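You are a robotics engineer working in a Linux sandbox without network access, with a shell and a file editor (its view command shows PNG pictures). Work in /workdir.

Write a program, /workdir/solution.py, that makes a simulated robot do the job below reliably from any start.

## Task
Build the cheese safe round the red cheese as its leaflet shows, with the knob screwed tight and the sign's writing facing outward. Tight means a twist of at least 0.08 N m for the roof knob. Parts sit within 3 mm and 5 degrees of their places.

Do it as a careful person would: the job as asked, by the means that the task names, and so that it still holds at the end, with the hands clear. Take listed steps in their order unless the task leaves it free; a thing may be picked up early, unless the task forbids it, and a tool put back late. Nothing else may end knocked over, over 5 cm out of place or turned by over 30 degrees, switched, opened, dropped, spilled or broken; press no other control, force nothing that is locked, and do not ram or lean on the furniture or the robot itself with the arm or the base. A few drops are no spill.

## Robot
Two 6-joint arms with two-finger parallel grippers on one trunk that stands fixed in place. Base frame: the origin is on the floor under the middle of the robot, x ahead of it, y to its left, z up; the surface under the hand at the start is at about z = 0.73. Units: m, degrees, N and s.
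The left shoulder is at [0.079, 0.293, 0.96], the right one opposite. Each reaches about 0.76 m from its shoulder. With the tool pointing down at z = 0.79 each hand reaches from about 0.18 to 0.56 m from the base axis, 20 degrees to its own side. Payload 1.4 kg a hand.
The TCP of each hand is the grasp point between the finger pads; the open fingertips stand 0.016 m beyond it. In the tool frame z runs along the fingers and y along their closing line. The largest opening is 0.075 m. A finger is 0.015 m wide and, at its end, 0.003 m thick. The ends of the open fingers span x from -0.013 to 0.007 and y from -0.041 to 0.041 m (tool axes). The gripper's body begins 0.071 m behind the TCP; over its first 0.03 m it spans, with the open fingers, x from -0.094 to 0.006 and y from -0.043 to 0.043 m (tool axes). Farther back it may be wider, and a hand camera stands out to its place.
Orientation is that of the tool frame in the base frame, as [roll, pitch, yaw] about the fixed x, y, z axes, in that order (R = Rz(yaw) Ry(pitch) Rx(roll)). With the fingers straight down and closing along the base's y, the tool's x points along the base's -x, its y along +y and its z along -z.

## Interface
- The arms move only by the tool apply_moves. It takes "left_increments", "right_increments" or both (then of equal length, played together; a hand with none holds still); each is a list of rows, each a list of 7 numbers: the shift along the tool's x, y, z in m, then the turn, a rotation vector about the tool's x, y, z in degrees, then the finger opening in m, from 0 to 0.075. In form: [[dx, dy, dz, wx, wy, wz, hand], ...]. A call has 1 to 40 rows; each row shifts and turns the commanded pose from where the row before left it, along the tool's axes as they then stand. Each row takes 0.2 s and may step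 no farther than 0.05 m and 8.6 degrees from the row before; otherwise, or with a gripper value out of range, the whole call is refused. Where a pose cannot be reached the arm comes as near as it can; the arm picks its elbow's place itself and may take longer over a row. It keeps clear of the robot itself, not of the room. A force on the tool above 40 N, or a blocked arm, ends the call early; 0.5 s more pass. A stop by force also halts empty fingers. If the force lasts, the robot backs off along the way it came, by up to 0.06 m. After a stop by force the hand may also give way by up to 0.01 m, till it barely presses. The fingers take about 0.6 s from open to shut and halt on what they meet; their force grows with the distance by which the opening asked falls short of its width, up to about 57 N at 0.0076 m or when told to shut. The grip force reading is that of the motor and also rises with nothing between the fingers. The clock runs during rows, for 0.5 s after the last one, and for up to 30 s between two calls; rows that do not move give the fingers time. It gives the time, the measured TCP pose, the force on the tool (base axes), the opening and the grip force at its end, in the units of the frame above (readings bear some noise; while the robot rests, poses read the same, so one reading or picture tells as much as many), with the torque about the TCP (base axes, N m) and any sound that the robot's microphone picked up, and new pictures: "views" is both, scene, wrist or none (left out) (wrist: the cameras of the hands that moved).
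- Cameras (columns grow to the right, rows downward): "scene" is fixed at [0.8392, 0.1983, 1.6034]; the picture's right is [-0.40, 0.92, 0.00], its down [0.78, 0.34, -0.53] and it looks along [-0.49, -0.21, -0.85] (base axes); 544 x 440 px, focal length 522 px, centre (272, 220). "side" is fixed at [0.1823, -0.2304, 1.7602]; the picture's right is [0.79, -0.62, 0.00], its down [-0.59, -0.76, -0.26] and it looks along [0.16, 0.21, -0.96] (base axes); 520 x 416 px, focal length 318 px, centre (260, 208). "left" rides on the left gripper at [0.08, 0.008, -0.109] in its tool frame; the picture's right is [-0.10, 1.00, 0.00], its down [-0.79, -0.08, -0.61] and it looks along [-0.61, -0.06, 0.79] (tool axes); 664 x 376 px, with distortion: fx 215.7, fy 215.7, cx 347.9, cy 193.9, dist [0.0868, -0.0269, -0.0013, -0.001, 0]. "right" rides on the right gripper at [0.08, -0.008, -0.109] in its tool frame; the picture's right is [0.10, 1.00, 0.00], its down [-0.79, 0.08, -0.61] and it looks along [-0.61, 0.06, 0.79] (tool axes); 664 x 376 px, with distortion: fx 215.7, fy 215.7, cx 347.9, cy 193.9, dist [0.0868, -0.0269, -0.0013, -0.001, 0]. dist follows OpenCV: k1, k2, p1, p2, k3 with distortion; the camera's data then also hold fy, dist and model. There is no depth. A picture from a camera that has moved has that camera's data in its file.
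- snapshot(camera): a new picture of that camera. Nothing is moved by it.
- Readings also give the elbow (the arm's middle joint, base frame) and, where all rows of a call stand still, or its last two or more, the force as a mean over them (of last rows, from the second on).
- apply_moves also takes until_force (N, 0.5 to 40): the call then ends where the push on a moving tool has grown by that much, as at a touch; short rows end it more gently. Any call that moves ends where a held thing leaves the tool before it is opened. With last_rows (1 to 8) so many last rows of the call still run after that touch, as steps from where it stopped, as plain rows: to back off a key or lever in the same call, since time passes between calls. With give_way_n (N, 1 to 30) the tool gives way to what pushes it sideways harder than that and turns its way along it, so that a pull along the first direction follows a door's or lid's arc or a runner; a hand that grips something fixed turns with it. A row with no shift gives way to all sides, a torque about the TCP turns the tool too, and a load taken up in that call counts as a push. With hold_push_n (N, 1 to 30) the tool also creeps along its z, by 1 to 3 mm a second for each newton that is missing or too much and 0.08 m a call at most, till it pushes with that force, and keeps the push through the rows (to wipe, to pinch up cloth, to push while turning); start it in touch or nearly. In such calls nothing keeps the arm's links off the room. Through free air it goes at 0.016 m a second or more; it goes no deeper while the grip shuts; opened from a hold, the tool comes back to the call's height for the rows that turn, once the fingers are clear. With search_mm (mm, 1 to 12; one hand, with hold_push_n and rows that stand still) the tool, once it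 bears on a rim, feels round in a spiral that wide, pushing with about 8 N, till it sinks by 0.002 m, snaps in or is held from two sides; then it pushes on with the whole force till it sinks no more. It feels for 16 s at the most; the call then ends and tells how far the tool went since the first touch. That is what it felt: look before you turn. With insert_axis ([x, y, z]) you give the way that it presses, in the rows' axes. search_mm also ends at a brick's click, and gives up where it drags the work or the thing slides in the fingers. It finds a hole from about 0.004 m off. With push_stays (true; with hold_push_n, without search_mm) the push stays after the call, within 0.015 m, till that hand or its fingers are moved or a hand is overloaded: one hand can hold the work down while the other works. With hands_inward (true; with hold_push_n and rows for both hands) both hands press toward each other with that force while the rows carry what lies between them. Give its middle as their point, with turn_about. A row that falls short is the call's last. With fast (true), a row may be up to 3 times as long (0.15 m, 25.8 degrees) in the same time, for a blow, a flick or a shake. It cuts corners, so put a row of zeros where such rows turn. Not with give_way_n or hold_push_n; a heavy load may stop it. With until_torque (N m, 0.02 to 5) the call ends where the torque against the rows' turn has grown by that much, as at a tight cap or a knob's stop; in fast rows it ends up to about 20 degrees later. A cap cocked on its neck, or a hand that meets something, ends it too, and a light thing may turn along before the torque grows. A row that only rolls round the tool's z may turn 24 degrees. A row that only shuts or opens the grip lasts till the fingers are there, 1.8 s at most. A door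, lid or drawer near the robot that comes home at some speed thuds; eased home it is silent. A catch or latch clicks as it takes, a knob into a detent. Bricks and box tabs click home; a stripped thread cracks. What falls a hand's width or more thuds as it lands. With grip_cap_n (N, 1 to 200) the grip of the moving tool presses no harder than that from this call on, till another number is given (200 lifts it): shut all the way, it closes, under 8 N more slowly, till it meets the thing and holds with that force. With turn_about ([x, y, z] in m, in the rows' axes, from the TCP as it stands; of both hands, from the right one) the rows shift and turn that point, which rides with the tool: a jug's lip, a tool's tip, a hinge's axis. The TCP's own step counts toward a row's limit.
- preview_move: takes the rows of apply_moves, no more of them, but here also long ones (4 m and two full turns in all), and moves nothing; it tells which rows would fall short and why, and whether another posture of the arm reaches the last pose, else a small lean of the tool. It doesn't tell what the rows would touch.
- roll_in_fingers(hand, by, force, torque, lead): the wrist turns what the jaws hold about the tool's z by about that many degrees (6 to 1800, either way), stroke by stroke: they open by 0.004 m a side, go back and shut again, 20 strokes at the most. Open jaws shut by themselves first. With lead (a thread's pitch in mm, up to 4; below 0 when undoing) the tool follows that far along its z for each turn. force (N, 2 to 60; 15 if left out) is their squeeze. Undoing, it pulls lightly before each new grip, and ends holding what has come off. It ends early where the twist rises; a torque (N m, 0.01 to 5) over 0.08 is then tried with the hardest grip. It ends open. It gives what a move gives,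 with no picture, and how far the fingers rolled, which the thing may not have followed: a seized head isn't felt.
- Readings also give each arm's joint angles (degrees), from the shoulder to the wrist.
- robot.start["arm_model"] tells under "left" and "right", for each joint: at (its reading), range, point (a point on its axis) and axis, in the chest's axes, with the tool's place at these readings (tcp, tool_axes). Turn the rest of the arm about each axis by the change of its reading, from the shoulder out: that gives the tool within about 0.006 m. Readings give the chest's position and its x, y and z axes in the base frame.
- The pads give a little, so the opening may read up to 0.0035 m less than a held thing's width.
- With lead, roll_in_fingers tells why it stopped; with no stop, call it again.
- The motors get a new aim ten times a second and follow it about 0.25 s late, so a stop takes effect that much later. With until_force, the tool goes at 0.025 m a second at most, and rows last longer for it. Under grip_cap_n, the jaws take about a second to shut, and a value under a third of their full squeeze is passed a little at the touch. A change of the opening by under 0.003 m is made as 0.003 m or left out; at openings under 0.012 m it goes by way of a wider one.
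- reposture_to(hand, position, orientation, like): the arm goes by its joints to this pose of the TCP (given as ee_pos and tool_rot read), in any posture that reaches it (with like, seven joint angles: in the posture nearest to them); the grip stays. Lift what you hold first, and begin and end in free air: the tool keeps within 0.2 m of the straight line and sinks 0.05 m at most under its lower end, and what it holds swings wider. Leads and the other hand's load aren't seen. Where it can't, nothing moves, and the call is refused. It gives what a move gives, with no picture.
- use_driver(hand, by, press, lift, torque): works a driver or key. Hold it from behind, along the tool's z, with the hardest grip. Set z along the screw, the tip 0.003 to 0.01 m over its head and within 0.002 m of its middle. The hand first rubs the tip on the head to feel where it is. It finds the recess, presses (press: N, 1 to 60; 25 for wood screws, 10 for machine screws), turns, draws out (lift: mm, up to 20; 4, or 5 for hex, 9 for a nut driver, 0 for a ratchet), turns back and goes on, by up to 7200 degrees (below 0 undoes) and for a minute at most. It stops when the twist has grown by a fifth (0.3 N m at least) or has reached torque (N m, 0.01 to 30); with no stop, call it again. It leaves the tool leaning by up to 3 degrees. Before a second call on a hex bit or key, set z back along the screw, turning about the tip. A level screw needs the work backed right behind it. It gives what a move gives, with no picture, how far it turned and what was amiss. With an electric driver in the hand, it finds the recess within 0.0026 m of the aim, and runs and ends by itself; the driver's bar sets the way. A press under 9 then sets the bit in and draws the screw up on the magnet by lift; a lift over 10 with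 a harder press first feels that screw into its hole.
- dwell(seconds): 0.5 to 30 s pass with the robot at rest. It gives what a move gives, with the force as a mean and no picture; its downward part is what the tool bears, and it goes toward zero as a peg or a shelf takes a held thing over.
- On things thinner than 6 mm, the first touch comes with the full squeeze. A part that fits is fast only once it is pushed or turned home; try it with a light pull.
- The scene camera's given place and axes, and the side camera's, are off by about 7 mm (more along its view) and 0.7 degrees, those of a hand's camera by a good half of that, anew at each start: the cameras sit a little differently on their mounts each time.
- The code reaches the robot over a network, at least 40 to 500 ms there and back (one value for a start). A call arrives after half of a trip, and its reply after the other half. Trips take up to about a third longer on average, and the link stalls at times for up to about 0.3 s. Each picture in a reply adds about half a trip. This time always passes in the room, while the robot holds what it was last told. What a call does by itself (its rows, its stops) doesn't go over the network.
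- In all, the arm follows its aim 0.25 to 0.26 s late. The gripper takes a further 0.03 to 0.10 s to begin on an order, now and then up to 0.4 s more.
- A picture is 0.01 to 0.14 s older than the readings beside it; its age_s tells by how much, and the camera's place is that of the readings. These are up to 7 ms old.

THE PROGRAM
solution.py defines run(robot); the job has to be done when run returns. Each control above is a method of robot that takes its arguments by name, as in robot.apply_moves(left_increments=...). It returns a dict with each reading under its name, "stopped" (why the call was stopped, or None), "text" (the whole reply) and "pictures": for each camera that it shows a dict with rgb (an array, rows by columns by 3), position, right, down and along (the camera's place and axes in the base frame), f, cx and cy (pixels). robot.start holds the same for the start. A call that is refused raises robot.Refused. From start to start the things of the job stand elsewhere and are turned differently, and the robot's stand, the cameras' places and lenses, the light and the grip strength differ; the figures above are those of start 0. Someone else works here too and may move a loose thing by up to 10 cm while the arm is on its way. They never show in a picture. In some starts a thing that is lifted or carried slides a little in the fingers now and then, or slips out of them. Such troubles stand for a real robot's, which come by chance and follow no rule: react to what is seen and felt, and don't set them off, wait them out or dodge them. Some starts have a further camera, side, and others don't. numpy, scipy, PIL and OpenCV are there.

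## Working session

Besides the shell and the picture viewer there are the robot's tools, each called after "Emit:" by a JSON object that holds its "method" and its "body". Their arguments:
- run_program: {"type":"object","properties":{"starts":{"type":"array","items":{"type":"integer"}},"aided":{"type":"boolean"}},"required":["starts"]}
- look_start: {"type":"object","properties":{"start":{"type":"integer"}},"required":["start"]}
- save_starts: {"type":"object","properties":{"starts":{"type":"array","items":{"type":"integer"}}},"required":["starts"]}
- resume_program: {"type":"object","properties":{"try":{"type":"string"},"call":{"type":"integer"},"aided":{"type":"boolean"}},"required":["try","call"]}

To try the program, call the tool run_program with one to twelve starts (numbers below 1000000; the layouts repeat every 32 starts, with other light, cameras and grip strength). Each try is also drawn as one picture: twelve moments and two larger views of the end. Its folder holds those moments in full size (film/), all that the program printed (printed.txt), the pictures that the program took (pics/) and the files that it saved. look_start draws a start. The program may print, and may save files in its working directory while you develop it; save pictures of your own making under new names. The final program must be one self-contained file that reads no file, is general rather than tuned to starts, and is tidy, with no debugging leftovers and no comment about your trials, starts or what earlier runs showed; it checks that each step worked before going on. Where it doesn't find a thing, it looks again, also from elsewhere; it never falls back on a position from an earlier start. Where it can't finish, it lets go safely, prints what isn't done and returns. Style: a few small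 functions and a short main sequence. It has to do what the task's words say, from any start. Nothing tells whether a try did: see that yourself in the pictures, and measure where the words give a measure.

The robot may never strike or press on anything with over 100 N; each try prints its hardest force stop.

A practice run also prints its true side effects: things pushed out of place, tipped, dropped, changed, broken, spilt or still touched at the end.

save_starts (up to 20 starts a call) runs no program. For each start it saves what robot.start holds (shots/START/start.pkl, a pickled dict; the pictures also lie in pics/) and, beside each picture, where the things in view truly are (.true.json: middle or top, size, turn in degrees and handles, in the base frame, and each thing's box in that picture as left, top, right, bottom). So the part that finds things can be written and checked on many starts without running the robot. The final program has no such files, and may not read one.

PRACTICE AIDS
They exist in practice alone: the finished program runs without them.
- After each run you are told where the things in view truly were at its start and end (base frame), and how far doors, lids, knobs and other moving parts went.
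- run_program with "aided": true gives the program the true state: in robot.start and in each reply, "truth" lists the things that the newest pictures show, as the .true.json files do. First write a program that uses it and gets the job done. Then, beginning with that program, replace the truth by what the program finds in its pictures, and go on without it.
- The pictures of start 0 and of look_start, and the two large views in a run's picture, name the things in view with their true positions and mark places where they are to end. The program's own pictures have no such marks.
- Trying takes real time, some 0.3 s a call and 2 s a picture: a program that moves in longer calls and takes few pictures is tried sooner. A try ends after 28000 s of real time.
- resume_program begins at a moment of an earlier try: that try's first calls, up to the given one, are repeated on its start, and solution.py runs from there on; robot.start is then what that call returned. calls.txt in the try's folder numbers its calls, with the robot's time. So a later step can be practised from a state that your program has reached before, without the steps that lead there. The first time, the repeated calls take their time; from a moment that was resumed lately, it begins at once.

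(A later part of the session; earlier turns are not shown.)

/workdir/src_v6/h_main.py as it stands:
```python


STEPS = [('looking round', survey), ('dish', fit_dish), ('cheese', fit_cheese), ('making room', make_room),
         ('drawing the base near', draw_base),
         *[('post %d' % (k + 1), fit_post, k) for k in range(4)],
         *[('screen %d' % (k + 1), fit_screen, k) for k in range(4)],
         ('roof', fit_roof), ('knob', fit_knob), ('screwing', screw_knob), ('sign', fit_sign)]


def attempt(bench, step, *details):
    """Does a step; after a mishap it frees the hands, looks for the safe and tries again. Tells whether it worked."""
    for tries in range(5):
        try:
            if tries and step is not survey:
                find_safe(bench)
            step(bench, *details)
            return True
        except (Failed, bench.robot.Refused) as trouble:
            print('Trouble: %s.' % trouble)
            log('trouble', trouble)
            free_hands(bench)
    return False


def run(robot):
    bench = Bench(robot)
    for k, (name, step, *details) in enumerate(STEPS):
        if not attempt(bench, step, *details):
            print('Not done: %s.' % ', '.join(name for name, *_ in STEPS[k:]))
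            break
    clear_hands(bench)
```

```bash
cd /workdir; cat src/c_vision.py src/d_arm.py
```

```text
# ---------------------------------------------------------------- pictures

def tint(rgb):
    """Redness, yellowness and brightness, as logarithms."""
    log = np.log(rgb + 12)
    return np.stack([log[..., 0] - log[..., 1], log[..., 1] - log[..., 2], log.mean(-1)], -1)


class View:
    """A hand camera's picture, with the camera's pose in the board frame."""

    def __init__(self, picture, camera):
        self.rgb, self.camera = np.asarray(picture['rgb'], np.float32), camera
        self.f, self.lens = picture['f'], picture['dist']
        self.centre = np.array([picture['cx'], picture['cy']]) - .4

    def project(self, points):
        x, y = np.moveaxis(points[..., :2] / np.maximum(points[..., 2:], .1), -1, 0)
        k1, k2, p1, p2 = self.lens[:4]
        r = np.minimum(x * x + y * y, 3)
        gain = 1 + k1 * r + k2 * r * r + 2 * p1 * y + 2 * p2 * x
        return np.stack([x * gain + p2 * r, y * gain + p1 * r], -1) * self.f + self.centre

    def pixels(self, points):
        return self.project(apply(inv(self.camera), points))

    def rays(self, pixels):
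        ways = np.concatenate([(pixels - self.centre) / self.f, np.ones_like(pixels[..., :1])], -1)
        for _ in range(8):
            ways[..., :2] += (pixels - self.project(ways)) / self.f * .9
        return unit(ways) @ self.camera[:3, :3].T

    def shows(self, pixels):
        size = np.array(self.rgb.shape[1::-1])
        return ((pixels > 3) & (pixels < size - 4)).all(-1) & (norm(pixels - self.centre, axis=-1) < 1.6 * self.f)


def sample(image, pixels):
    return cv2.remap(image, pixels.astype(np.float32), None, cv2.INTER_LINEAR, borderMode=cv2.BORDER_REPLICATE)


def edge_points(view, solids, T, spacing):
    """Points and directions, in the board frame, along the outlines and creases that face the camera."""
    eye = apply(inv(T), view.camera[:3, 3])
    ends = []
    for solid in solids:
        a, b, f, g = solid.edges.T
        front = solid.normals @ eye > solid.offsets
        seen = (front[f] != front[g]) | (front[f] & solid.creased & ((solid.normals[f] * solid.normals[g]).sum(1) < .6))
        ends.append(np.hstack([solid.corners[a[seen]], solid.corners[b[seen]]]))
    a, b = np.hsplit(np.vstack(ends), 2)
    lengths = np.minimum(norm(b - a, axis=1) / norm((a + b) / 2 - eye, axis=1) * view.f / spacing, 60)
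    marks = np.arange(.5, lengths.sum())
    i = np.searchsorted(np.cumsum(lengths), marks)
    share = (np.cumsum(lengths)[i] - marks) / lengths[i]
    return apply(T, a[i] + share[:, None] * (b - a)[i]), unit(b - a)[i] @ T[:3, :3].T


class Edges:
    """The clearly visible edge points of the tracked shapes, and the picture's edges across each of them."""

    def __init__(self, view, tracked, others, spacing):
        points, ways = map(np.vstack, zip(*[edge_points(view, *shape, spacing) for shape in tracked]))
        keep = view.shows(view.pixels(points))
        points, ways = points[keep], ways[keep]
        pixels, eye = view.pixels(points), view.camera[:3, 3]
        along, far = view.pixels(points + ways * .1) - pixels, norm(points - eye, axis=1)
        across = unit(along) @ [[0, 1], [-1, 0]]
        probes = pixels + np.array([-2.2, -.4, .4, 2.2])[:, None, None] * across
        depth, which, normal, colour = [a.reshape(4, len(points), *a.shape[1:])
                                        for a in cast(tracked + others, eye, view.rays(probes.reshape(-1, 2)))]
        steps = norm(np.diff(tint(colour), axis=0), axis=-1)
        same = (abs(np.diff(normal, axis=0)).sum(-1) < .6) & (abs(np.diff(colour, axis=0)).sum(-1) < 25) | (steps < .2 * steps[1])
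        grazing = 1 / np.clip(3 * abs((normal[1:3] * unit(points - eye)).sum(-1)), .4, 1)
        own = (abs(depth[1:3] - far) < 4 * grazing) & (which[1:3] < len(tracked))
        keep = same[0] & ~same[1] & same[2] & own.any(0) & (depth.min(0) > .93 * far) & (depth[1:3] > far - 3 * grazing).all(0)
        keep &= norm(along, axis=1) > .025 * view.f / far
        self.view, self.points, self.pixels, self.across = view, points[keep], pixels[keep], across[keep]
        self.contrast = (tint(colour[3]) - tint(colour[0]))[keep]
        self.slack = ([.1, .14, .35] + .35 * abs(self.contrast) + .08 * abs(self.contrast[:, :1])) \
            * np.where((which >= 0).all(0)[keep, None], 1, [3, 3, 2.5])

    def shifts(self, move):
        return ((self.view.pixels(apply(move, self.points)) - self.pixels) * self.across).sum(1)

    def scan(self, reach):
        """Where brightness or colour steps lie within reach (pixels), and how like the expected step each one is."""
        offsets = np.arange(-reach - 3, reach + 3.1, .5)
        line = self.pixels[:, None] + offsets[:, None] * self.across[:, None]
        along = (self.across @ [[0, 1], [-1, 0]])[:, None]
        rgb = gaussian_filter1d(sum(sample(self.view.rgb, line + k * along) for k in (-1, 0, 1)) / 3, 1.2, axis=1)
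        contrast = tint(rgb[:, 9:-1]) - tint(rgb[:, 1:-9])
        like = np.exp(-.5 * (((contrast - self.contrast[:, None]) / self.slack[:, None]) ** 2).sum(-1))
        steep = norm(rgb[:, 5:-3] - rgb[:, 3:-5], axis=-1)
        before, here, after = steep[:, :-2], steep[:, 1:-1], steep[:, 2:]
        peak = np.clip(.25 * (before - after) / np.minimum(before - 2 * here + after, -1e-6), -.5, .5)
        score = (here >= before) * (here > after) * like * here ** 2 / (here ** 2 + 36) * self.view.shows(line[:, 5:-5])
        return offsets[5:-5] + .12 * np.sign(contrast[..., 2]) + peak, score


def nearest_edges(found, score, expected, width):
    """For each point, how far the likeliest edge lies from where it is expected, and its weight."""
    weights = score * np.exp(-.5 * ((found - expected[:, None]) / width) ** 2)
    best = np.arange(len(weights)), weights.argmax(1)
    return found[best] - expected, weights[best]


def likeliest_step(J, score, reach):
    """The step, in standard deviations, at which most points meet a likely edge."""
    def merit(steps, stage):
        width = max(reach / 5 * .7 ** stage, .8)
        soft = np.minimum(gaussian_filter1d(score, 2 * width, axis=1, mode='constant') * 5 * width, 1)
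        columns = np.clip(np.rint((steps @ J.T + reach + .5) * 2).astype(int), 0, soft.shape[1] - 1)
        return soft[np.arange(len(J)), columns].mean(1) - .003 * (steps ** 2).sum(1)
    return best_of(merit, J.shape[1], 5, 1200)


def best_of(score, size, stages, count):
    """Maximises score(steps, stage) by drawing ever closer round the best steps."""
    draw = np.random.default_rng(0)
    best, middle, shape = np.zeros(size), np.zeros(size), np.eye(size)
    for stage in range(stages):
        steps = np.vstack([best, middle + draw.standard_normal((count, size)) @ shape.T])
        top = steps[np.argsort(-score(steps, stage))[:40]]
        best, middle = top[0], (top[0] + top.mean(0)) / 2
        shape = np.linalg.cholesky(np.atleast_2d(np.cov(top.T)) * 1.4 + 1e-6 * np.eye(size))
    return best


class Fit:
    """Moves the tracked shapes, by a twist in the given frame, till their edges lie on those in the pictures.

    doubt is the twist's covariance, or its six standard deviations. Gives the twist, the move in the
    board frame, the information that the pictures hold on the twist, and the mean match (0 to 1).
    """

    def __init__(self, views, tracked, others, frame, doubt, spacing=4):
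        root = np.diag(doubt) if np.ndim(doubt) == 1 else np.linalg.cholesky(doubt)
        back = inv(frame)
        x, self.match, self.count, self.information = np.zeros(6), 0, 0, np.zeros((6, 6))

        def move(x):
            return frame @ twist(root @ x) @ back
        for stage, widths in enumerate(((3, 2.5, 2), (2, 1.5, 1.2, 1), (1, 1, 1))):
            shapes, undo = [(solids, move(x) @ T) for solids, T in tracked], inv(move(x))
            edges = [e for e in (Edges(view, shapes, others, spacing) for view in views) if len(e.points) >= 10]
            if not edges:
                self.match = 0
                break
            J = slope(lambda y: np.concatenate([e.shifts(move(y) @ undo) for e in edges]), x, [1e-3] * 6)
            reach = int(np.clip(2.5 * np.percentile(norm(J, axis=1), 80), 4, (30, 6, 4)[stage]))
            found, score = map(np.vstack, zip(*[e.scan(reach) for e in edges]))
            step = likeliest_step(J, score, reach) if stage == 0 and reach > 4 else np.zeros(6)
            for width in widths:
                miss, weights = nearest_edges(found, score, J @ step, width)
                self.match, self.count = np.minimum(weights / .4, 1).mean(), len(weights)
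                weights = 2 * weights / (1 + (2 * miss / width) ** 2)
                H = J.T @ (weights[:, None] * J)
                step = step + np.linalg.solve(H + np.eye(6), J.T @ (weights * miss) - x - step)
            x = x + step
            self.information = inv(root).T @ H @ inv(root)
        self.twist, self.move, self.surprise = root @ x, move(x), norm(x)

# ---------------------------------------------------------------- arms

class Arm:
    """One arm with a running estimate of its errors: where the board lies from its foot (6), the offsets
    of its joints (6), their play (6), their sag under gravity (6) and the camera's seat on the hand (6)."""

    BOARD, OFFSET, PLAY, SAG, SEAT = [slice(k, k + 6) for k in range(0, 30, 6)]
    STIFFNESS = np.array([80, 80, 80, 10, 10, 10]) * 1000
    BORNE = np.triu(np.tile([0, 12.7, 9.8, 4.4, 3.9, 7.4], (6, 1)))
    PLAY_SIZE = np.radians([.12, .08, .08, .12, .12, .2])
    BALLS, RADII = np.array([[90, 0, -121], [-40, 0, -180], [-32, 0, -48]]), np.array([32, 48, 76])
    TRUNK = np.array([[143, 822, 26], [128, 900, 100]])  # front, middle height and half height of its beam and chest

    def __init__(self, robot, side):
        self.robot, self.side, self.held = robot, side, None
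        self.sign = 1 if side == 'left' else -1
        model, used = robot.start['arm_model'][side], [0, 1, 3, 4, 5, 6]
        chest = np.array(robot.start['chest position']) * 1000
        self.zero, self.limits = np.radians(model['at'])[used], np.radians(model['range'])[used]
        self.limits[2, 0] = np.radians(23)
        self.axes, self.pivots = unit(np.array(model['axis'])[used]), np.array(model['point'])[used] * 1000 + chest
        spins = np.cross(np.eye(3), self.axes[:, None])
        self.screws = np.pad(np.concatenate([spins, -spins @ self.pivots[..., None]], 2), ((0, 0), (0, 1), (0, 0)))
        self.home = pose(Rotation.from_matrix(np.transpose(model['tool_axes'])).as_matrix(),
                         np.array(model['tcp']) * 1000 + chest)
        along = unit(np.array([-.6091, -.0597 * self.sign, .7909]))
        down = unit(np.cross(along, [-.0985 * self.sign, .995, 0]))
        self.mount = pose(np.c_[np.cross(down, along), down, along], [80.1, 8 * self.sign, -109.2])
        self.board = at(500, -30, 730)
        self.errors = np.zeros(30)
        self.errors[self.SAG] = np.radians([0, .06, .1, .4, .2, 0])
        self.doubt = np.diag(np.r_[spread([60, 80, 6], [1, 1, 5]), np.radians([1, 1.5, 1.5, 2.5, 2, 3.5]), self.PLAY_SIZE,
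                                   np.radians([.001, .03, .05, .2, .15, .001]), spread([2.5, 2.5, 4], .25)] ** 2)
        self.q = self.zero
        self.take(robot.start)
        self.command, self.in_step, self.opening = self.reading, True, 75

    def take(self, reply):
        """Takes in a reply's readings; the play is forgotten as the joints move."""
        self.reply, side = reply, self.side
        self.reading = pose(Rotation.from_euler('xyz', reply[side + '_tool_rot'], degrees=True).as_matrix(),
                            np.array(reply[side + '_ee_pos']) * 1000)
        self.width, self.force = reply[side + '_grip_width'] * 1000, np.array(reply[side + '_contact_force'])
        q = self.settle(self.chain, self.reading, np.radians(reply[side + '_joint angles'])[[0, 1, 3, 4, 5, 6]])
        kept = np.ones(30)
        kept[self.PLAY] = .9 * np.exp(-abs(q - self.q) / .2)
        self.errors, self.doubt, self.q = self.errors * kept, self.doubt * np.outer(kept, kept), q
        self.doubt[self.PLAY, self.PLAY] += np.diag((1 - kept[self.PLAY] ** 2) * self.PLAY_SIZE ** 2)
        if self.held:
            self.held.pose = self.tool() @ self.held.grip

    def chain(self, q):
        """The tool's pose at these joint angles, its Jacobian and the joints' places."""
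        angles = (q - self.zero)[:, None, None]
        turns = np.eye(4) + np.sin(angles) * self.screws + (1 - np.cos(angles)) * self.screws @ self.screws
        links = np.array(list(accumulate(turns, np.matmul)))
        axes, pivots = (links[:, :3, :3] @ np.stack([self.axes, self.pivots], -1)).transpose(2, 0, 1)
        T, pivots = links[-1] @ self.home, pivots + links[:, :3, 3]
        return T, np.hstack([cross(axes, T[:3, 3] - pivots), axes]).T, pivots

    def true_chain(self, q, errors=None):
        """As chain, with the errors put in and in the board frame."""
        e = self.errors if errors is None else errors
        T, J, p = self.chain(q)
        middles = np.array([p[0], (p[1] + p[2]) / 2, (p[2] + p[3]) / 2, p[3], p[4], p[5] + 40 * T[:3, 2]])
        levers = (self.BORNE[..., None] * (middles - p[:, None])).sum(1)
        torque = (cross(levers, DOWN / 1000) * J[3:].T).sum(1)
        T, J, p = self.chain(q + e[self.OFFSET] + e[self.PLAY] + e[self.SAG] * torque)
        back = inv(self.board @ twist(e[self.BOARD]))
        return back @ T, (back[:3, :3] @ J.reshape(2, 3, 6)).reshape(6, 6), apply(back, p)

    @staticmethod
    def settle(chain, goal, q):
        """Joint angles near q at which chain gives the goal, or None."""
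        scale = spread(1, 300 * 57.3)
        for _ in range(30):
            T, J, _ = chain(q)
            miss, J = gap(T, goal) * scale, J * scale[:, None]
            if abs(miss).max() < .01:
                return q
            step = np.linalg.solve(J.T @ J + 4 * np.eye(6), J.T @ miss)
            q = q + step * min(1, .4 / abs(step).max())
        return None

    def margin(self, q):
        """The least of the joints' margins (degrees) and of the room (mm) between the hand and the trunk."""
        (x, _, z), (front, middle, half) = apply(self.chain(q)[0], self.BALLS).T, self.TRUNK.T[..., None]
        room = np.hypot(np.maximum(x - front, 0), np.maximum(abs(z - middle) - half, 0)) - self.RADII
        return min(np.degrees(np.minimum(q - self.limits[:, 0], self.limits[:, 1] - q).min()), room.min())

    def joints_for(self, goal, margin=1):
        """Joint angles that truly put the tool at the goal, with this margin to spare, or None."""
        to = (self.board @ goal)[:2, 3] - self.pivots[0, :2]
        bearing = -self.sign * np.arctan2(to[1], to[0])
        q = self.settle(self.true_chain, goal, np.r_[bearing, np.radians([35, 80, 45, 90, 0])])
        return q if q is not None and self.margin(q) > margin else None

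    def ease(self, goal):
        """The margin with the tool at the goal; below 0 out of reach."""
        q = self.joints_for(goal, 0)
        return -1 if q is None else self.margin(q)

    def within_reach(self, goal):
        """The goal, leaned, turned and drawn toward the shoulder as far as needed to reach it, or None."""
        out = unit((goal[:3, 3] - self.shoulder()) * [1, 1, 0])
        way = gap(goal, aim(goal[:3, 3] - 90 * out, np.degrees(np.arctan2(out[1], out[0])), 60))
        eased = (nudged(goal, way * k / 16) for k in range(17))
        return next((T for T in eased if self.joints_for(T, 2) is not None), None)

    def shoulder(self):
        return self.true_chain(self.q)[2][1]

    def tool(self):
        return self.true_chain(self.q)[0]

    def camera(self, errors=None):
        e = self.errors if errors is None else errors
        return self.true_chain(self.q, e)[0] @ self.mount @ twist(e[self.SEAT])

    def aimed(self):
        """Where the command would truly put the tool."""
        q = self.settle(self.chain, self.command, self.q)
        return self.true_chain(q - self.bend(q))[0]

    def bend(self, q, force=(0, 0, 0), point=(0, 0, 0)):
        """How far the soft joints must be commanded beyond q to bear the load and push with this force at that point."""
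        T, J, _ = self.true_chain(q)
        wrench = np.r_[force, np.cross(point - T[:3, 3], force)]
        if self.held:
            lifting = [0, 0, self.held.weight]
            wrench = wrench + np.r_[lifting, np.cross(T[:3, :3] @ self.held.grip[:3, 3], lifting)]
        return J.T @ wrench / self.STIFFNESS

    def shape(self):
        return hand_shape(round(self.width, 1)), self.tool()

    def expect(self, place):
        """How a twist of place(errors) depends on the errors, and that twist's covariance."""
        back = inv(place(self.errors))
        J = slope(lambda e: untwist(back @ place(e)), self.errors, [1e-5] * 30)
        return J, J @ self.doubt @ J.T

    def learn(self, place, seen, information):
        """Kalman step: place(errors) was seen to be this pose."""
        errors, noise = self.errors, inv(information + np.diag(spread(300, 90) ** -2)) + np.diag(spread(.1, .03) ** 2)
        for _ in range(3):
            J = slope(lambda e: untwist(inv(seen) @ place(e)), errors, [1e-5] * 30)
            gain = self.doubt @ J.T @ inv(J @ self.doubt @ J.T + noise)
            errors = self.errors + gain @ (J @ (errors - self.errors) - untwist(inv(seen) @ place(errors)))
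        doubt = self.doubt - gain @ J @ self.doubt
        self.errors, self.doubt = errors, (doubt + doubt.T) / 2
        if self.held:
            self.held.pose = self.tool() @ self.held.grip

    def play(self, commands, **options):
        """Runs through commanded poses, 0.2 s each."""
        commands = [T for start, end in zip([self.command] + commands, commands) for T in line(start, end, 45, 8.3)]
        for first in range(0, len(commands), 40):
            rows = []
            for T in commands[first:first + 40]:
                step = untwist(inv(self.command) @ T)
                shift, turn = step[:3].round(1), np.degrees(step[3:]).round(2)
                rows.append([*(shift / 1000).tolist(), *turn.tolist(), float(self.opening) / 1000])
                self.command = self.command @ twist(np.r_[shift, np.radians(turn)])
            self.take(self.robot.apply_moves(**{self.side + '_increments': rows}, **options))
            stop = self.reply['stopped'] or 'out of reach' in self.reply['text'] and 'the %s arm fell short' % self.side
            if stop:
                self.command, self.in_step = self.reading, False
            if self.held and self.width < self.held.width / 2:
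                raise Failed('the %s slipped from the fingers' % self.held.name)
            if stop:
                raise Stopped(stop)

    def route(self, goals, pace):
        """Commanded poses from goal to goal, evenly in the joints, about pace mm apart."""
        commands, q = [], self.settle(self.chain, self.command, self.q)
        for goal in goals:
            end = self.joints_for(goal, 0)
            if end is None:
                raise Failed('the %s arm cannot reach' % self.side)
            end = end + self.bend(end)
            way = gap(self.chain(q)[0], self.chain(end)[0])
            count = int(max(norm(way[:3]) / pace, np.degrees(max(norm(way[3:]), abs(end - q).max())) / min(6, pace / 2))) + 1
            commands += [self.chain(q + (end - q) * k / count)[0] for k in range(1, count + 1)]
            q = end
        return commands

    def move(self, *goals, pace=25, **options):
        self.play(self.route(goals, pace), **options)

    def slide(self, goal, pace=8, **options):
        """Moves in a straight line."""
        start = self.aimed()
        way = gap(start, goal)
        count = int(norm(way[:3]) / 15) + 1
        self.move(*[nudged(start, way * k / count) for k in range(1, count + 1)], pace=pace, **options)

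    def fingers(self, opening, **options):
        self.opening = opening
        self.play([self.command] * 3, **options)

    def shake_out(self, command):
        """Commands that swing ever less round this one, which frees the joints from their friction."""
        q = self.settle(self.chain, command, self.q)
        return [self.chain(q + np.radians([.6, .9, .6, -.7, .8, .8]) * (-.8) ** k)[0] for k in range(8)] + [command]

    def steady(self):
        """Comes to rest at the command, in free air; after a stop this tells where the robot's command lies."""
        self.play(self.shake_out(self.command))
        expected = self.chain(self.q + self.bend(self.q))[0]
        if not self.in_step or norm(gap(self.command, expected)[:3]) > 3:
            self.command, self.in_step = expected, True

    def correct(self, goal):
        """Takes out, in free air, what is left between the tool and the goal."""
        aim_at = nudged(self.aimed(), gap(self.tool(), goal))
        self.play(self.shake_out(self.route([aim_at], 25)[-1]))

    def pressing(self, goal, force=(0, 0, 0), point=(0, 0, 0)):
        """The command under which the tool stays at the goal while it pushes with this force at that point."""
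        q = self.joints_for(goal, -2)
        if q is None:
            raise Failed('the %s arm cannot reach' % self.side)
        return self.chain(np.clip(q + self.bend(q, force, point), *(self.limits + np.radians([1, -1])).T))[0]


def line(start, end, pace, turn=None):
    """Poses from start (left out) to end, at most pace mm and turn degrees apart."""
    way = gap(start, end)
    count = int(max(norm(way[:3]) / pace, np.degrees(norm(way[3:])) / (turn or pace / 2.5))) + 1
    return [nudged(start, way * k / count) for k in range(1, count + 1)]
```

```bash
cd /workdir; cat src/e_bench.py; cat src/h_main.py
```

```text
# ---------------------------------------------------------------- looking

WHY = [0]
class Bench:
    """The arms, and what is known of the things on the table."""

    def __init__(self, robot):
        self.robot = robot
        self.left, self.right = self.arms = Arm(robot, 'left'), Arm(robot, 'right')
        self.board, self.base = Part('board', BENCH, at()), Part('base', BASE, at())
        self.posts = [Part('post', POST, at(70, y, 28, yaw), .3, sunk=15) for y, yaw in ((133, 180), (307, -90), (249, 0), (191, -90))]
        self.screens = [Part('screen', SCREEN, at(-32 - 46 * k, 252, 13), .2, sunk=17) for k in range(4)]
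        self.roof = Part('roof', ROOF, at(30, -218, 21.4), 1.8)
        self.sign = Part('sign', SIGN, at(-175, 117, 12), .3, sunk=10)
        self.dish = Part('dish', DISH, weight=.6, wobble=3, slack=2.4)
        self.cheese = Part('cheese', CHEESE, weight=1, squeeze=4.5, wobble=8, slack=2)
        self.knob = Part('knob', KNOB, weight=.1, squeeze=20, rests=[at(), tipped(69)])
        self.parts = [self.board, self.base, self.dish, self.cheese, *self.posts, *self.screens, self.roof, self.knob, self.sign]
        self.safe = [self.base]

    def other(self, arm):
        return self.right if arm is self.left else self.left

    def nearest(self, part):
        """The arms, that with the nearer shoulder first."""
        return sorted(self.arms, key=lambda arm: norm(arm.shoulder() - part.pose[:3, 3]))

    def shapes(self, test=lambda part: True):
        return [(part.solids, part.pose) for part in self.parts if part.pose is not None and test(part)]

    def hands(self):
        return [arm.shape() for arm in self.arms]

    def all_but(self, *parts):
        return self.hands() + self.shapes(lambda p: p not in parts)

    def picture(self, arm):
        return View(self.robot.snapshot(camera=arm.side)['pictures'][arm.side], arm.camera())

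    def look(self, arm, view=None):
        """Takes a picture and finds the camera's true pose in it from the landmarks."""
        view = view or self.picture(arm)
        marks, others = self.shapes(lambda p: p.landmark), self.shapes(lambda p: not p.landmark) + self.hands()
        doubt = arm.expect(arm.camera)[1] + np.diag(spread(.7, .2) ** 2)
        fit = Fit([view], marks, others, view.camera, doubt * 2)
        if fit.match < .68:
            wider = Fit([view], marks, others, view.camera, doubt * 12)
            if wider.match > fit.match + .08 and wider.count > .8 * fit.count:
                fit, arm.doubt = wider, arm.doubt * 2
        view.located = fit.match > .3 and fit.count > 60
        if view.located:
            arm.learn(arm.camera, view.camera @ inv(twist(fit.twist)), fit.information)
        view.camera = arm.camera()
        return view

    def seat_camera(self, arm, view):
        """Finds from the fingers' outline how the camera sits on the hand."""
        def seat(errors):
            return arm.mount @ twist(errors[arm.SEAT])
        view.camera = arm.camera()
        fit = Fit([view], [arm.shape()], [], view.camera, arm.expect(seat)[1] + np.diag(spread(.5, .05) ** 2), 3)
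        if fit.match > .35:
            arm.learn(seat, seat(arm.errors) @ inv(twist(fit.twist)), fit.information / 4)
        view.camera = arm.camera()

    def find_board(self, arm):
        """Roughly, by its green; then by its edges. Tells whether it was found."""
        view = self.picture(arm)
        self.seat_camera(arm, view)
        colour = tint(cv2.blur(view.rgb, (3, 3)))
        green = np.where((colour[..., 0] < -.06) & (colour[..., 1] > .08), 1, -1).astype(np.float32)
        grid = np.mgrid[:len(green):4, :green.shape[1]:4][::-1].transpose(1, 2, 0).astype(float)
        hidden = cast(self.hands(), view.camera[:3, 3], view.rays(grid.reshape(-1, 2)))[1].reshape(grid.shape[:2]) >= 0
        green *= cv2.resize((~hidden & view.shows(grid)).astype(np.float32), green.shape[::-1])
        spots = np.mgrid[-255:165:12, -380:400:12, 10:11].reshape(3, -1).T
        seen = cast(self.shapes(), view.camera[:3, 3], unit(spots - view.camera[:3, 3]))[3]
        expected = np.where(seen[:, 1] > seen[:, 0], 1, -.6)
        local, root = apply(inv(view.camera), spots), np.linalg.cholesky(arm.expect(arm.camera)[1])

        def score(steps, stage):
            twists = steps @ root.T
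            points = (local - twists[:, None, :3]) @ Rotation.from_rotvec(twists[:, 3:]).as_matrix()
            soft = cv2.GaussianBlur(green, (0, 0), 1 + 10 * .7 ** stage)
            values = cv2.remap(soft, view.project(points).astype(np.float32), None, cv2.INTER_LINEAR)
            return (values * expected).mean(1) - .001 * (steps ** 2).sum(1)
        view.camera = view.camera @ twist(root @ best_of(score, 6, 12, 500))
        pivot = pose(place=(-50, 0, 10))
        fit = Fit([view], self.shapes(), [(arm.shape()[0], view.camera @ inv(arm.camera()) @ arm.tool())], pivot, spread(5, 1.5))
        if fit.match > .42 and fit.count > 200:
            arm.learn(arm.camera, inv(fit.move) @ view.camera, np.diag(spread(1.5, .3) ** -2))
            view.camera = arm.camera()
            return self.look(arm, view).located
        return False

    def patches(self, view, part):
        """The likeliest places on the table where the picture shows the part's colour, each with its strength."""
        spots = np.mgrid[-260:140:3, -480:480:3, 0:1][..., 0].transpose(1, 2, 0) + [0, 0, 10 + .6 * np.ptp(part.corners, axis=0).min()]
        pixels, eye, own = view.pixels(spots), view.camera[:3, 3], tint(part.solids[0].colour)
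        _, which, _, known = [a.reshape(*spots.shape[:2], -1) for a in cast(self.all_but(part), eye, unit(spots.reshape(-1, 3) - eye))]
        seen, colour = view.shows(pixels) & ~np.isin(which[..., 0], (0, 1)), tint(sample(view.rgb, pixels))
        board = colour[seen & (known == GREEN).all(-1)]
        if len(board) < 100:
            return
        miss = (colour - np.median(board, 0) - .85 * (own - tint(np.array(GREEN)))) / [.05 + .2 * own[0], .06, .4]
        like = np.exp(-.5 * (miss ** 2).sum(-1)) * seen * (norm((tint(known) - own)[..., :2], axis=-1) > .1)
        size = max(solid.radius for solid in part.solids) / 6
        blobs = cv2.GaussianBlur(like, (0, 0), size) - cv2.GaussianBlur(like, (0, 0), 3 * size)
        for _ in range(3):
            k = np.unravel_index(blobs.argmax(), blobs.shape)
            if blobs[k] > .15:
                yield spots[k], blobs[k]
            blobs[norm(spots - spots[k], axis=-1) < 12 * size] = 0

    def supports(self, part, x, y):
        """The heights of what lies under this place or just beside it."""
        scene = self.shapes(lambda p: p is not part)
        return {round(500 - cast(scene, np.array([x + d, y + d, 500]), DOWN[None])[0].clip(0, 500)[0]) for d in (-12, 12)}

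    def guesses(self, view, part):
        """Poses in which the part may lie where the picture shows its colour, each with a bonus."""
        turns = [at(yaw=yaw) @ rest for rest in part.rests for yaw in range(0, 360 if tilt(rest) else 1, 30)]
        for spot, strength in self.patches(view, part):
            for z in self.supports(part, *spot[:2]):
                for turn in turns:
                    yield part.resting(turn, *spot[:2], z), strength - .04 * (tilt(turn) > 0)

    def search(self, view, part, hints):
        """Searches the picture for a part, at these poses and wherever its colour shows. Tells whether it was found."""
        best, most, others = None, .8, self.all_but(part)
        doubt = spread([7, 7, .4 * part.wobble], [part.wobble, part.wobble, 12])
        for guess, bonus in [(T, .3) for T in hints] + list(self.guesses(view, part)):
            fit = Fit([view], [(part.solids, guess)], others, at(*apply(guess, part.middle)), doubt, 2)
            merit = fit.match * fit.count / (fit.count + 12) + bonus
            if merit > most:
                best, most = fit.move @ guess, merit
        part.pose = best
        log('search', part.name, 'merit %.2f' % most, best is not None and (best[:3, 3], tilt(best), off(part)))
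        return best is not None

    def refit(self, view, parts, doubt, least=.3, shifts=((0, 0),)):
        """Fits parts that move as one to a picture, from each of these shifts on. Gives the best fit, or None."""
        frame = at(*apply(parts[0].pose, parts[0].middle))
        fits = [(Fit([view], [(p.solids, T @ p.pose) for p in parts], self.all_but(*parts), T @ frame, doubt, 2.5), T)
                for T in (at(*shift) for shift in shifts)]
        fit, T = max(fits, key=lambda pair: pair[0].match * pair[0].count)
        if fit.match < least:
            return None
        for part in parts:
            part.pose = fit.move @ T @ part.pose
        return fit

    def sees(self, view, part):
        """Tells whether the part is still about where it was, and notes where exactly."""
        doubt = spread([1, 1, .3], .5) if part.landmark else spread([4, 4, 3], [part.wobble, part.wobble, 5])
        return self.refit(view, [part], doubt, .45) is not None

    def follow(self, views, arm):
        """Fits what the arm holds to pictures, also where it has slid down or turned in the fingers."""
        part, tool = arm.held, arm.tool()
        upright, sinking, turning = at(*tool[:3, 3]), spread([.8, .8, 2.5], .6), spread([3, .7, 3], [.7, 5, 1])
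        guesses = [(drop, upright, sinking) for drop in (0, 5, 11, 18)] + [(drop, tool, turning) for drop in (0, 8)]
        best, found = None, None
        for drop, frame, doubt in guesses:
            guess = raised(part.pose, -drop)
            fit = Fit(views, [(part.solids, guess)], self.all_but(part), frame, doubt, 2.5)
            if best is None or (fit.match > max(best.match + .02, .55) and fit.match * fit.count > 1.05 * best.match * best.count):
                best, found = fit, fit.move @ guess
        if best.match > .4 and best.count > 30:
            part.pose, part.grip = found, inv(tool) @ found
        return best.match

    def watch(self, arm):
        """Brings the poses of the safe and of what the arm holds up to date. Tells whether a camera saw the safe."""
        own = self.look(arm)
        seen = self.refit(own, self.safe, flat(.7, .3))
        side = self.look(self.other(arm))
        fit = Fit([side], self.shapes(lambda p: p in self.safe), self.all_but(*self.safe), self.base.pose, spread(1, .3), 2.5)
        side.camera = inv(fit.move) @ side.camera
        self.follow([own, side] if fit.match > .3 else [own], arm)
        return max(fit.match, seen.match if seen else 0) > .38

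    def room(self, arm, tool, opening=None, but=()):
        """How clear the hand, with what it holds, would be of the things on the table."""
        ours = [(hand_shape(round(arm.width if opening is None else opening)), tool)]
        if arm.held:
            ours.append((arm.held.solids, tool @ arm.held.grip))
        return clearance(ours, self.shapes(lambda p: p is not arm.held and p not in but))

    def rooms(self, arm, q):
        """The tool's place over the table, and its room from the things, from the other hand and from the arm's limits."""
        tool, opening = arm.true_chain(q)[0], round(arm.width if arm.held else arm.opening)
        apart = clearance([(hand_shape(opening), tool)], [self.other(arm).shape()], 65) - 40
        return tool[:2, 3], np.array([self.room(arm, tool, opening), apart, 25 if arm.margin(q) > -1 else -25])

    def ways(self, arm, start, goal):
        """Lists of poses from the start to the goal: direct, then ever higher, then with the fingers drawn back first."""
        yield [goal]
        for back in (0, 14):
            for height in range(100, 310, 30):
                up, down = ([T] * (back > 0) + [arm.within_reach(raised(T, z - T[2, 3])) for z in np.arange(height, T[2, 3] + 10, -30)[::-1]]
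                            for T in (start @ at(z=-back), goal @ at(z=-back)))
                if up or down:
                    yield [T for T in up + up[-1:] + down[-1:] + down[::-1] if T is not None and arm.ease(T) > 0] + [goal]

    def spare(self, arm, commands, ends, floor):
        """The least room along the commands beyond what is needed, which grows with the distance from the ends."""
        q, least = arm.q, 0
        for A, B in zip([arm.command] + commands, commands):
            for command in line(A, B, 12):
                q = arm.settle(arm.chain, command, q)
                place, room = self.rooms(arm, q)
                needed = np.min([there - 2.5 + .3 * norm(place - end) for end, there in ends], 0).clip(max=[18, 0, 0])
                if (room - needed).min() < least: WHY[0] = place, room, needed
                least = min(least, (room - needed).min(), 0 if (room > needed.clip(max=4)).all() else floor)
                if least <= floor:
                    return least
        return least

    def travel(self, arm, goal):
        """Goes to the goal by the first way that is well clear of the things, the other hand and the trunk."""
        end = None if goal is None else arm.joints_for(goal, 0)
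        if end is None:
            raise Failed('the %s arm cannot reach' % arm.side)
        ends = [self.rooms(arm, q) for q in (arm.settle(arm.chain, arm.command, arm.q), end + arm.bend(end))]
        best, most = None, -14
        for way in self.ways(arm, arm.aimed(), goal):
            commands = arm.route(way, 32)
            spare = self.spare(arm, commands, ends, most)
            if spare > most:
                best, most = commands, spare; why = WHY[0]
            if most >= 0:
                break
        log('travel', arm.side, 'spare %.1f' % most, best and len(best), best and most < 0 and why)
        if best is None:
            raise Failed('no clear way for the %s arm' % arm.side)
        arm.play(best)


STEPS = [('looking round', survey), ('dish', fit_dish), ('making room', make_room),
         ('drawing the base near', draw_base), ('cheese', fit_cheese),
         *[('post %d' % (k + 1), fit_post, k) for k in range(4)],
         *[('screen %d' % (k + 1), fit_screen, k) for k in range(4)],
         ('roof', fit_roof), ('knob', fit_knob), ('screwing', screw_knob), ('sign', fit_sign)]


def attempt(bench, step, *details):
    """Does a step; after a mishap it frees the hands, looks for the safe and tries again. Tells whether it worked."""
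    for tries in range(8):
        try:
            if tries and step is not survey:
                find_safe(bench)
            step(bench, *details)
            return True
        except (Failed, bench.robot.Refused) as trouble:
            print('Trouble: %s.' % trouble)
            log('trouble', trouble)
            free_hands(bench)
    return False


def run(robot):
    bench = Bench(robot)
    for k, (name, step, *details) in enumerate(STEPS):
        if not attempt(bench, step, *details):
            print('Not done: %s.' % ', '.join(name for name, *_ in STEPS[k:]))
            break
    clear_hands(bench)
```

```bash
cd /workdir; cat src/f_hands.py
```

```text
# ---------------------------------------------------------------- handling

SPIRAL = np.array([(np.cos(2.4 * k) * k ** .5, np.sin(2.4 * k) * k ** .5) for k in range(15)]) * 1.1
DEEP = 10
VIEWPOINTS = [(-190, -260), (-190, 130), (-190, -60), (-60, 190), (-60, -330), (-170, 300), (-40, -100), (-170, -400)]
ROUND = range(0, 360, 30)


def stand_by(bench, arm, *busy):
    """Puts the arm aside of the other hand and of these poses of it, where its camera sees the safe."""
    x, y = bench.base.pose[:2, 3]
    aside = max(225, *[arm.sign * (T[1, 3] - y) + 215 for T in (bench.other(arm).tool(), *busy)])
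    goal = arm.within_reach(aim((x - 40, y + arm.sign * aside, 160), -30 * arm.sign, 35))
    if goal is None or norm(gap(arm.tool(), goal)[:3]) > 35:
        bench.travel(arm, goal)
    if arm.opening:
        arm.fingers(0)


def look_down(bench, arm, x, y):
    """A picture from above this place, or from as near as the arm comes."""
    goal = arm.within_reach(aim((x, y, 210), 0, 5))
    if goal is not None:
        if norm(gap(bench.other(arm).tool(), goal)[:2]) < 220:
            stand_by(bench, bench.other(arm), goal)
        arm.opening = 75
        bench.travel(arm, goal)
    return bench.look(arm)


def views(bench, near):
    """Pictures from where the hands are, first from the one nearer to this pose, then from elsewhere."""
    yield from map(bench.look, sorted(bench.arms, key=lambda arm: norm(gap(arm.camera(), near)[:3])))
    for x, y in VIEWPOINTS:
        yield look_down(bench, bench.left if y > 0 else bench.right, x, y)


def locate(bench, part):
    """Finds a part, be it where it was last seen, where it was taken from or anywhere else, and sees it from close by."""
    hints = [T for T in (part.pose, part.source) if T is not None]
    part.pose, part.landmark = None, False
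    for view in views(bench, hints[0] if hints else at(y=-100)):
        if bench.search(view, part, hints) and norm(gap(view.camera, part.pose)[:3]) > 370:
            bench.search(look_down(bench, bench.nearest(part)[0], *part.pose[:2, 3]), part, [part.pose])
        if part.pose is not None:
            return
    raise Failed('the %s is not found' % part.name)


def find_safe(bench):
    """Finds the safe again, wherever it may have been pushed."""
    shifts = [(x, y) for x in (0, -20, 20, -45, 45) for y in (0, -20, 20, -45, 45)]
    for part in bench.safe:
        part.landmark = False
    for view in views(bench, bench.base.pose):
        fit = bench.refit(view, bench.safe, flat(6, 4), .5, shifts)
        if fit and fit.count > 200:
            break
    else:
        raise Failed('the base is not found')
    for part in bench.safe:
        part.landmark = True
    log('base', show(gap(at(), bench.base.pose)), truth('base'))


def best_grip(bench, arms, part, grips, seats, opening, rise, margin=2):
    """The arm (rather the first), the tool pose in the part's frame and the seat that are easiest to reach and most clear."""
    known = {}

    def merit(arm, T, rise):
        key = arm.side, rise, (T.round(2) + 0).tobytes()
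        if key not in known:
            ease = min(arm.ease(T), arm.ease(raised(T, rise)))
            room = bench.room(arm, T, opening, [part]) if ease > margin else -1
            known[key] = min(ease, 16, 4 * ease - 18) + 2 * min(room, 10) - .1 * abs(180 - tilt(T)) if room > 1.5 else -99
        return known[key]

    def misses(arm, T):
        return sum(arm is other and norm(gap(tried, T) / spread(60, 20)) < 1 for other, tried in part.tried)
    best, least = None, -99
    for arm in arms:
        for grip in grips:
            here, penalty = merit(arm, part.pose @ grip, 40), 4 * misses(arm, part.pose @ grip)
            for seat in seats if here - penalty > least else ():
                there = merit(arm, seat @ grip, rise)
                both = min(here, there) + .01 * (here + there) - 1e-3 * np.degrees(norm(gap(part.pose, seat)[3:])) - penalty
                if both > least and there > -99:
                    best, least = (arm, grip, seat), both
        least += 8 * (best is not None)
    log('grip', part.name, *(best[0].side, best[1][:3, 3].round(), 'lean %.0f' % (180 - tilt(best[1])), 'head %.0f %.0f' % tuple(np.degrees(np.arctan2(-(T @ best[1])[0, 1], (T @ best[1])[1, 1])) for T in (part.pose, best[2])), 'merit %.0f' % (least - 8 * (len(arms) - list(arms).index(best[0])))) if best else ())
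    return best


def close_in(bench, arm, goal, within=1.2):
    """Brings the tool to the goal in free air, and checks it in a picture."""
    arm.slide(goal)
    arm.steady()
    view = bench.look(arm)
    if norm(gap(arm.tool(), goal)[:3]) > within:
        arm.correct(goal)
    return view


def pick(bench, arm, part, grip, width):
    """Grips the part, which is that wide, with the tool at this pose in its frame, and lifts it."""
    arm.opening = min(width + 20, 75)
    for _ in range(3):
        hover = raised(part.pose @ grip, 40)
        bench.travel(arm, hover)
        if not bench.sees(bench.look(arm), part):
            part.landmark = False
            raise Failed('the %s is not where it was' % part.name)
        log('hover', part.name, show(gap(hover, raised(part.pose @ grip, 40))), off(part))
        if norm(gap(hover, part.pose @ grip)[:2]) < 5:
            break
    close_in(bench, arm, part.pose @ grip)
    arm.fingers(0, grip_cap_n=part.squeeze)
    log('gripped', part.name, arm.width)
    if not max(width - 4, 1) < arm.width < width + 4:
        part.landmark = False
        raise Failed('the fingers missed the ' + part.name)
    bench.look(arm)
    arm.held, part.landmark, part.source, part.width = part, False, part.pose, arm.width
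    part.grip = inv(arm.tool()) @ part.pose
    arm.slide(raised(arm.aimed(), 35), pace=6)
    bench.follow([bench.look(arm)], arm)


def holding(arm, place, force=0):
    """The command that keeps the held part at this pose while it presses down with that force."""
    return arm.pressing(place @ inv(arm.held.grip), force * DOWN, place[:3, 3])


def sink(arm, mouth, above, below):
    """Lowers the held part from above this pose, step by step, till it stops. Gives how far under the pose that is."""
    aimed, height, step = raised(mouth, above), np.inf, 10
    top = holding(arm, aimed)
    way, drift = line(arm.command, top, 8) + arm.shake_out(top), np.zeros(2)
    while step > .1:
        start, aimed = aimed, at(*-drift, -step) @ aimed
        arm.play(way + [holding(arm, T) for T in line(start, aimed, 2.6 + step / 5)])
        miss, level = gap(mouth, arm.held.pose), aimed[2, 3] - mouth[2, 3]
        before, height = height, miss[2]
        log('   step', show(miss), 'level %.0f' % level)
        if before - height < .4 * step and height - level > 6:
            break
        way, drift = [], miss[:2].clip(-2.5, 2.5) * (height > 1.5)
        step = min(5 + max(-height - 4, 0) / 2, level + below)
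    log('sink', show(miss), 'level %.0f' % level, off(arm.held))
    return -height


def press(arm, place, stir=0):
    """Presses the held part toward this pose, stirring it by that much. Gives how far above the pose it stays."""
    low = raised(place, -3)
    end = holding(arm, low, 3)
    circle = [holding(arm, at(stir * np.cos(a), stir * np.sin(a)) @ low, 3) for a in np.arange(0, 7, 1.2) if stir]
    arm.play(line(arm.command, end, 4) + circle + [end])
    log('press', show(gap(place, arm.held.pose)))
    return arm.held.pose[2, 3] - place[2, 3]


def feel_rim(arm, mouth):
    """Sets the held part down beside its hole, which tells how far it reaches down from the fingers."""
    sunk = sink(arm, mouth @ at(x=-7), 22, 26)
    arm.held.pose = raised(arm.held.pose, sunk)
    arm.held.grip = inv(arm.tool()) @ arm.held.pose
    log('rim %.1f' % sunk)


def try_seat(arm, home, depth):
    """Lowers the held part toward its home, with a stir unless loose posts guide it. Gives how far above it stays."""
    short = depth - sink(arm, raised(home, depth), 15, depth + 16)
    if depth < POST_LENGTH:
        short += press(arm, raised(home, short), 3)
        if 0 < short < depth - 4:
            short = press(arm, home)
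    log('tried %.1f' % short, off(arm.held))
    return short


def set_down(arm, home):
    """Sets the held part down on a level place, again and again till it lands close to its home. Tells whether it did."""
    lead = np.zeros(2)
    for _ in range(5):
        sink(arm, at(*lead) @ home, 15, 7)
        miss = gap(home, arm.held.pose)[:2]
        log('tried %.1f' % norm(miss))
        if norm(miss) < .6 * arm.held.slack:
            return True
        lead -= miss / 3
    return False


def try_round(bench, arm, host, seat, depth, offsets):
    """Looks, feels for the rim and tries these offsets from the seat. Tells whether the held part went home."""
    arm.play(line(arm.command, holding(arm, raised(host.pose @ seat, depth + 22)), 8))
    arm.steady()
    if not bench.watch(arm) and host is bench.base:
        raise Failed('the base is not where it was')
    if not depth:
        return set_down(arm, host.pose @ seat)
    if depth >= DEEP:
        feel_rim(arm, raised(host.pose @ seat, depth))
    for x, y in offsets:
        short = try_seat(arm, host.pose @ at(x, y) @ seat, depth)
        if short < min(3, depth - 3):
            return True
        if short < depth - 6:
            break
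    return False


def insert(bench, arm, host, seat, depth):
    """Puts the held part down into its seat, which is given in the host's frame and that deep."""
    bench.travel(arm, raised(host.pose @ seat, depth + 23) @ inv(arm.held.grip))
    for offsets in np.split(SPIRAL, 3) * 2:
        with suppress(Stopped):
            if try_round(bench, arm, host, seat, depth, offsets):
                arm.play(line(arm.command, holding(arm, arm.held.pose, 1), 10))
                return
    raise Failed('the %s does not go in' % arm.held.name)


def let_go(arm):
    """Opens the fingers and lifts the hand off."""
    arm.held = None
    arm.fingers(min(arm.width + 21, 75))
    rises = [raised(arm.tool(), rise) for rise in (45, 35)]
    goal = next((T for T in rises if arm.ease(T) > 1), arm.within_reach(rises[1]))
    if goal is not None:
        arm.slide(goal)


def check_seated(bench, arm, part, seat, depth):
    """Makes sure by a picture that the part is at its seat; it then counts as a piece of the safe."""
    for view in map(bench.look, (arm, bench.other(arm))):
        bench.refit(view, bench.safe, flat(1, .5))
        part.pose = home = bench.base.pose @ seat
        doubt = spread(.6, .4) if depth >= DEEP else spread([1.5, 1.5, 3 if depth else .3], 1.5)
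        fit = bench.refit(view, [part], doubt, .3 if depth >= DEEP else .4)
        log('settled', part.name, fit and fit.match, show(gap(home, part.pose)), off(part))
        if fit:
            break
    if not fit or norm(fit.twist[:2]) > part.slack or abs(fit.twist[2]) > 2.8 or norm(fit.twist[3:]) > np.radians(4.5):
        raise Failed('the %s is not seated' % part.name)
    part.landmark = True
    bench.safe.append(part)


def install(bench, part, arms, grips, width, seats, depth=0, host=None, margin=2):
    """Takes the part to the easiest of the seats, which are that deep and given in the frame of the base or another host."""
    host = host or bench.base
    if not part.landmark:
        locate(bench, part)
    plan = best_grip(bench, arms, part, grips, [host.pose @ seat for seat in seats], min(width + 20, 75), depth + 23, margin)
    if plan is None:
        raise Awkward('no way to hold the ' + part.name)
    arm, grip, home = plan
    seat = inv(host.pose) @ home
    part.tried.append((arm, part.pose @ grip))
    stand_by(bench, bench.other(arm), part.pose @ grip, home @ grip)
    pick(bench, arm, part, grip, width)
    insert(bench, arm, host, seat, depth)
    let_go(arm)
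    if host is bench.base:
        check_seated(bench, arm, part, seat, depth)
    else:
        locate(bench, part)


def free_hands(bench):
    """After a mishap: puts back what a hand still holds, and lifts the hands off."""
    for arm in bench.arms:
        if arm.held:
            with suppress(Failed):
                arm.fingers(0)
                arm.slide(arm.within_reach(raised(arm.tool(), 20)))
                arm.steady()
                insert(bench, arm, bench.board, arm.held.source, arm.held.sunk)
        with suppress(Failed):
            let_go(arm)
            arm.steady()
```

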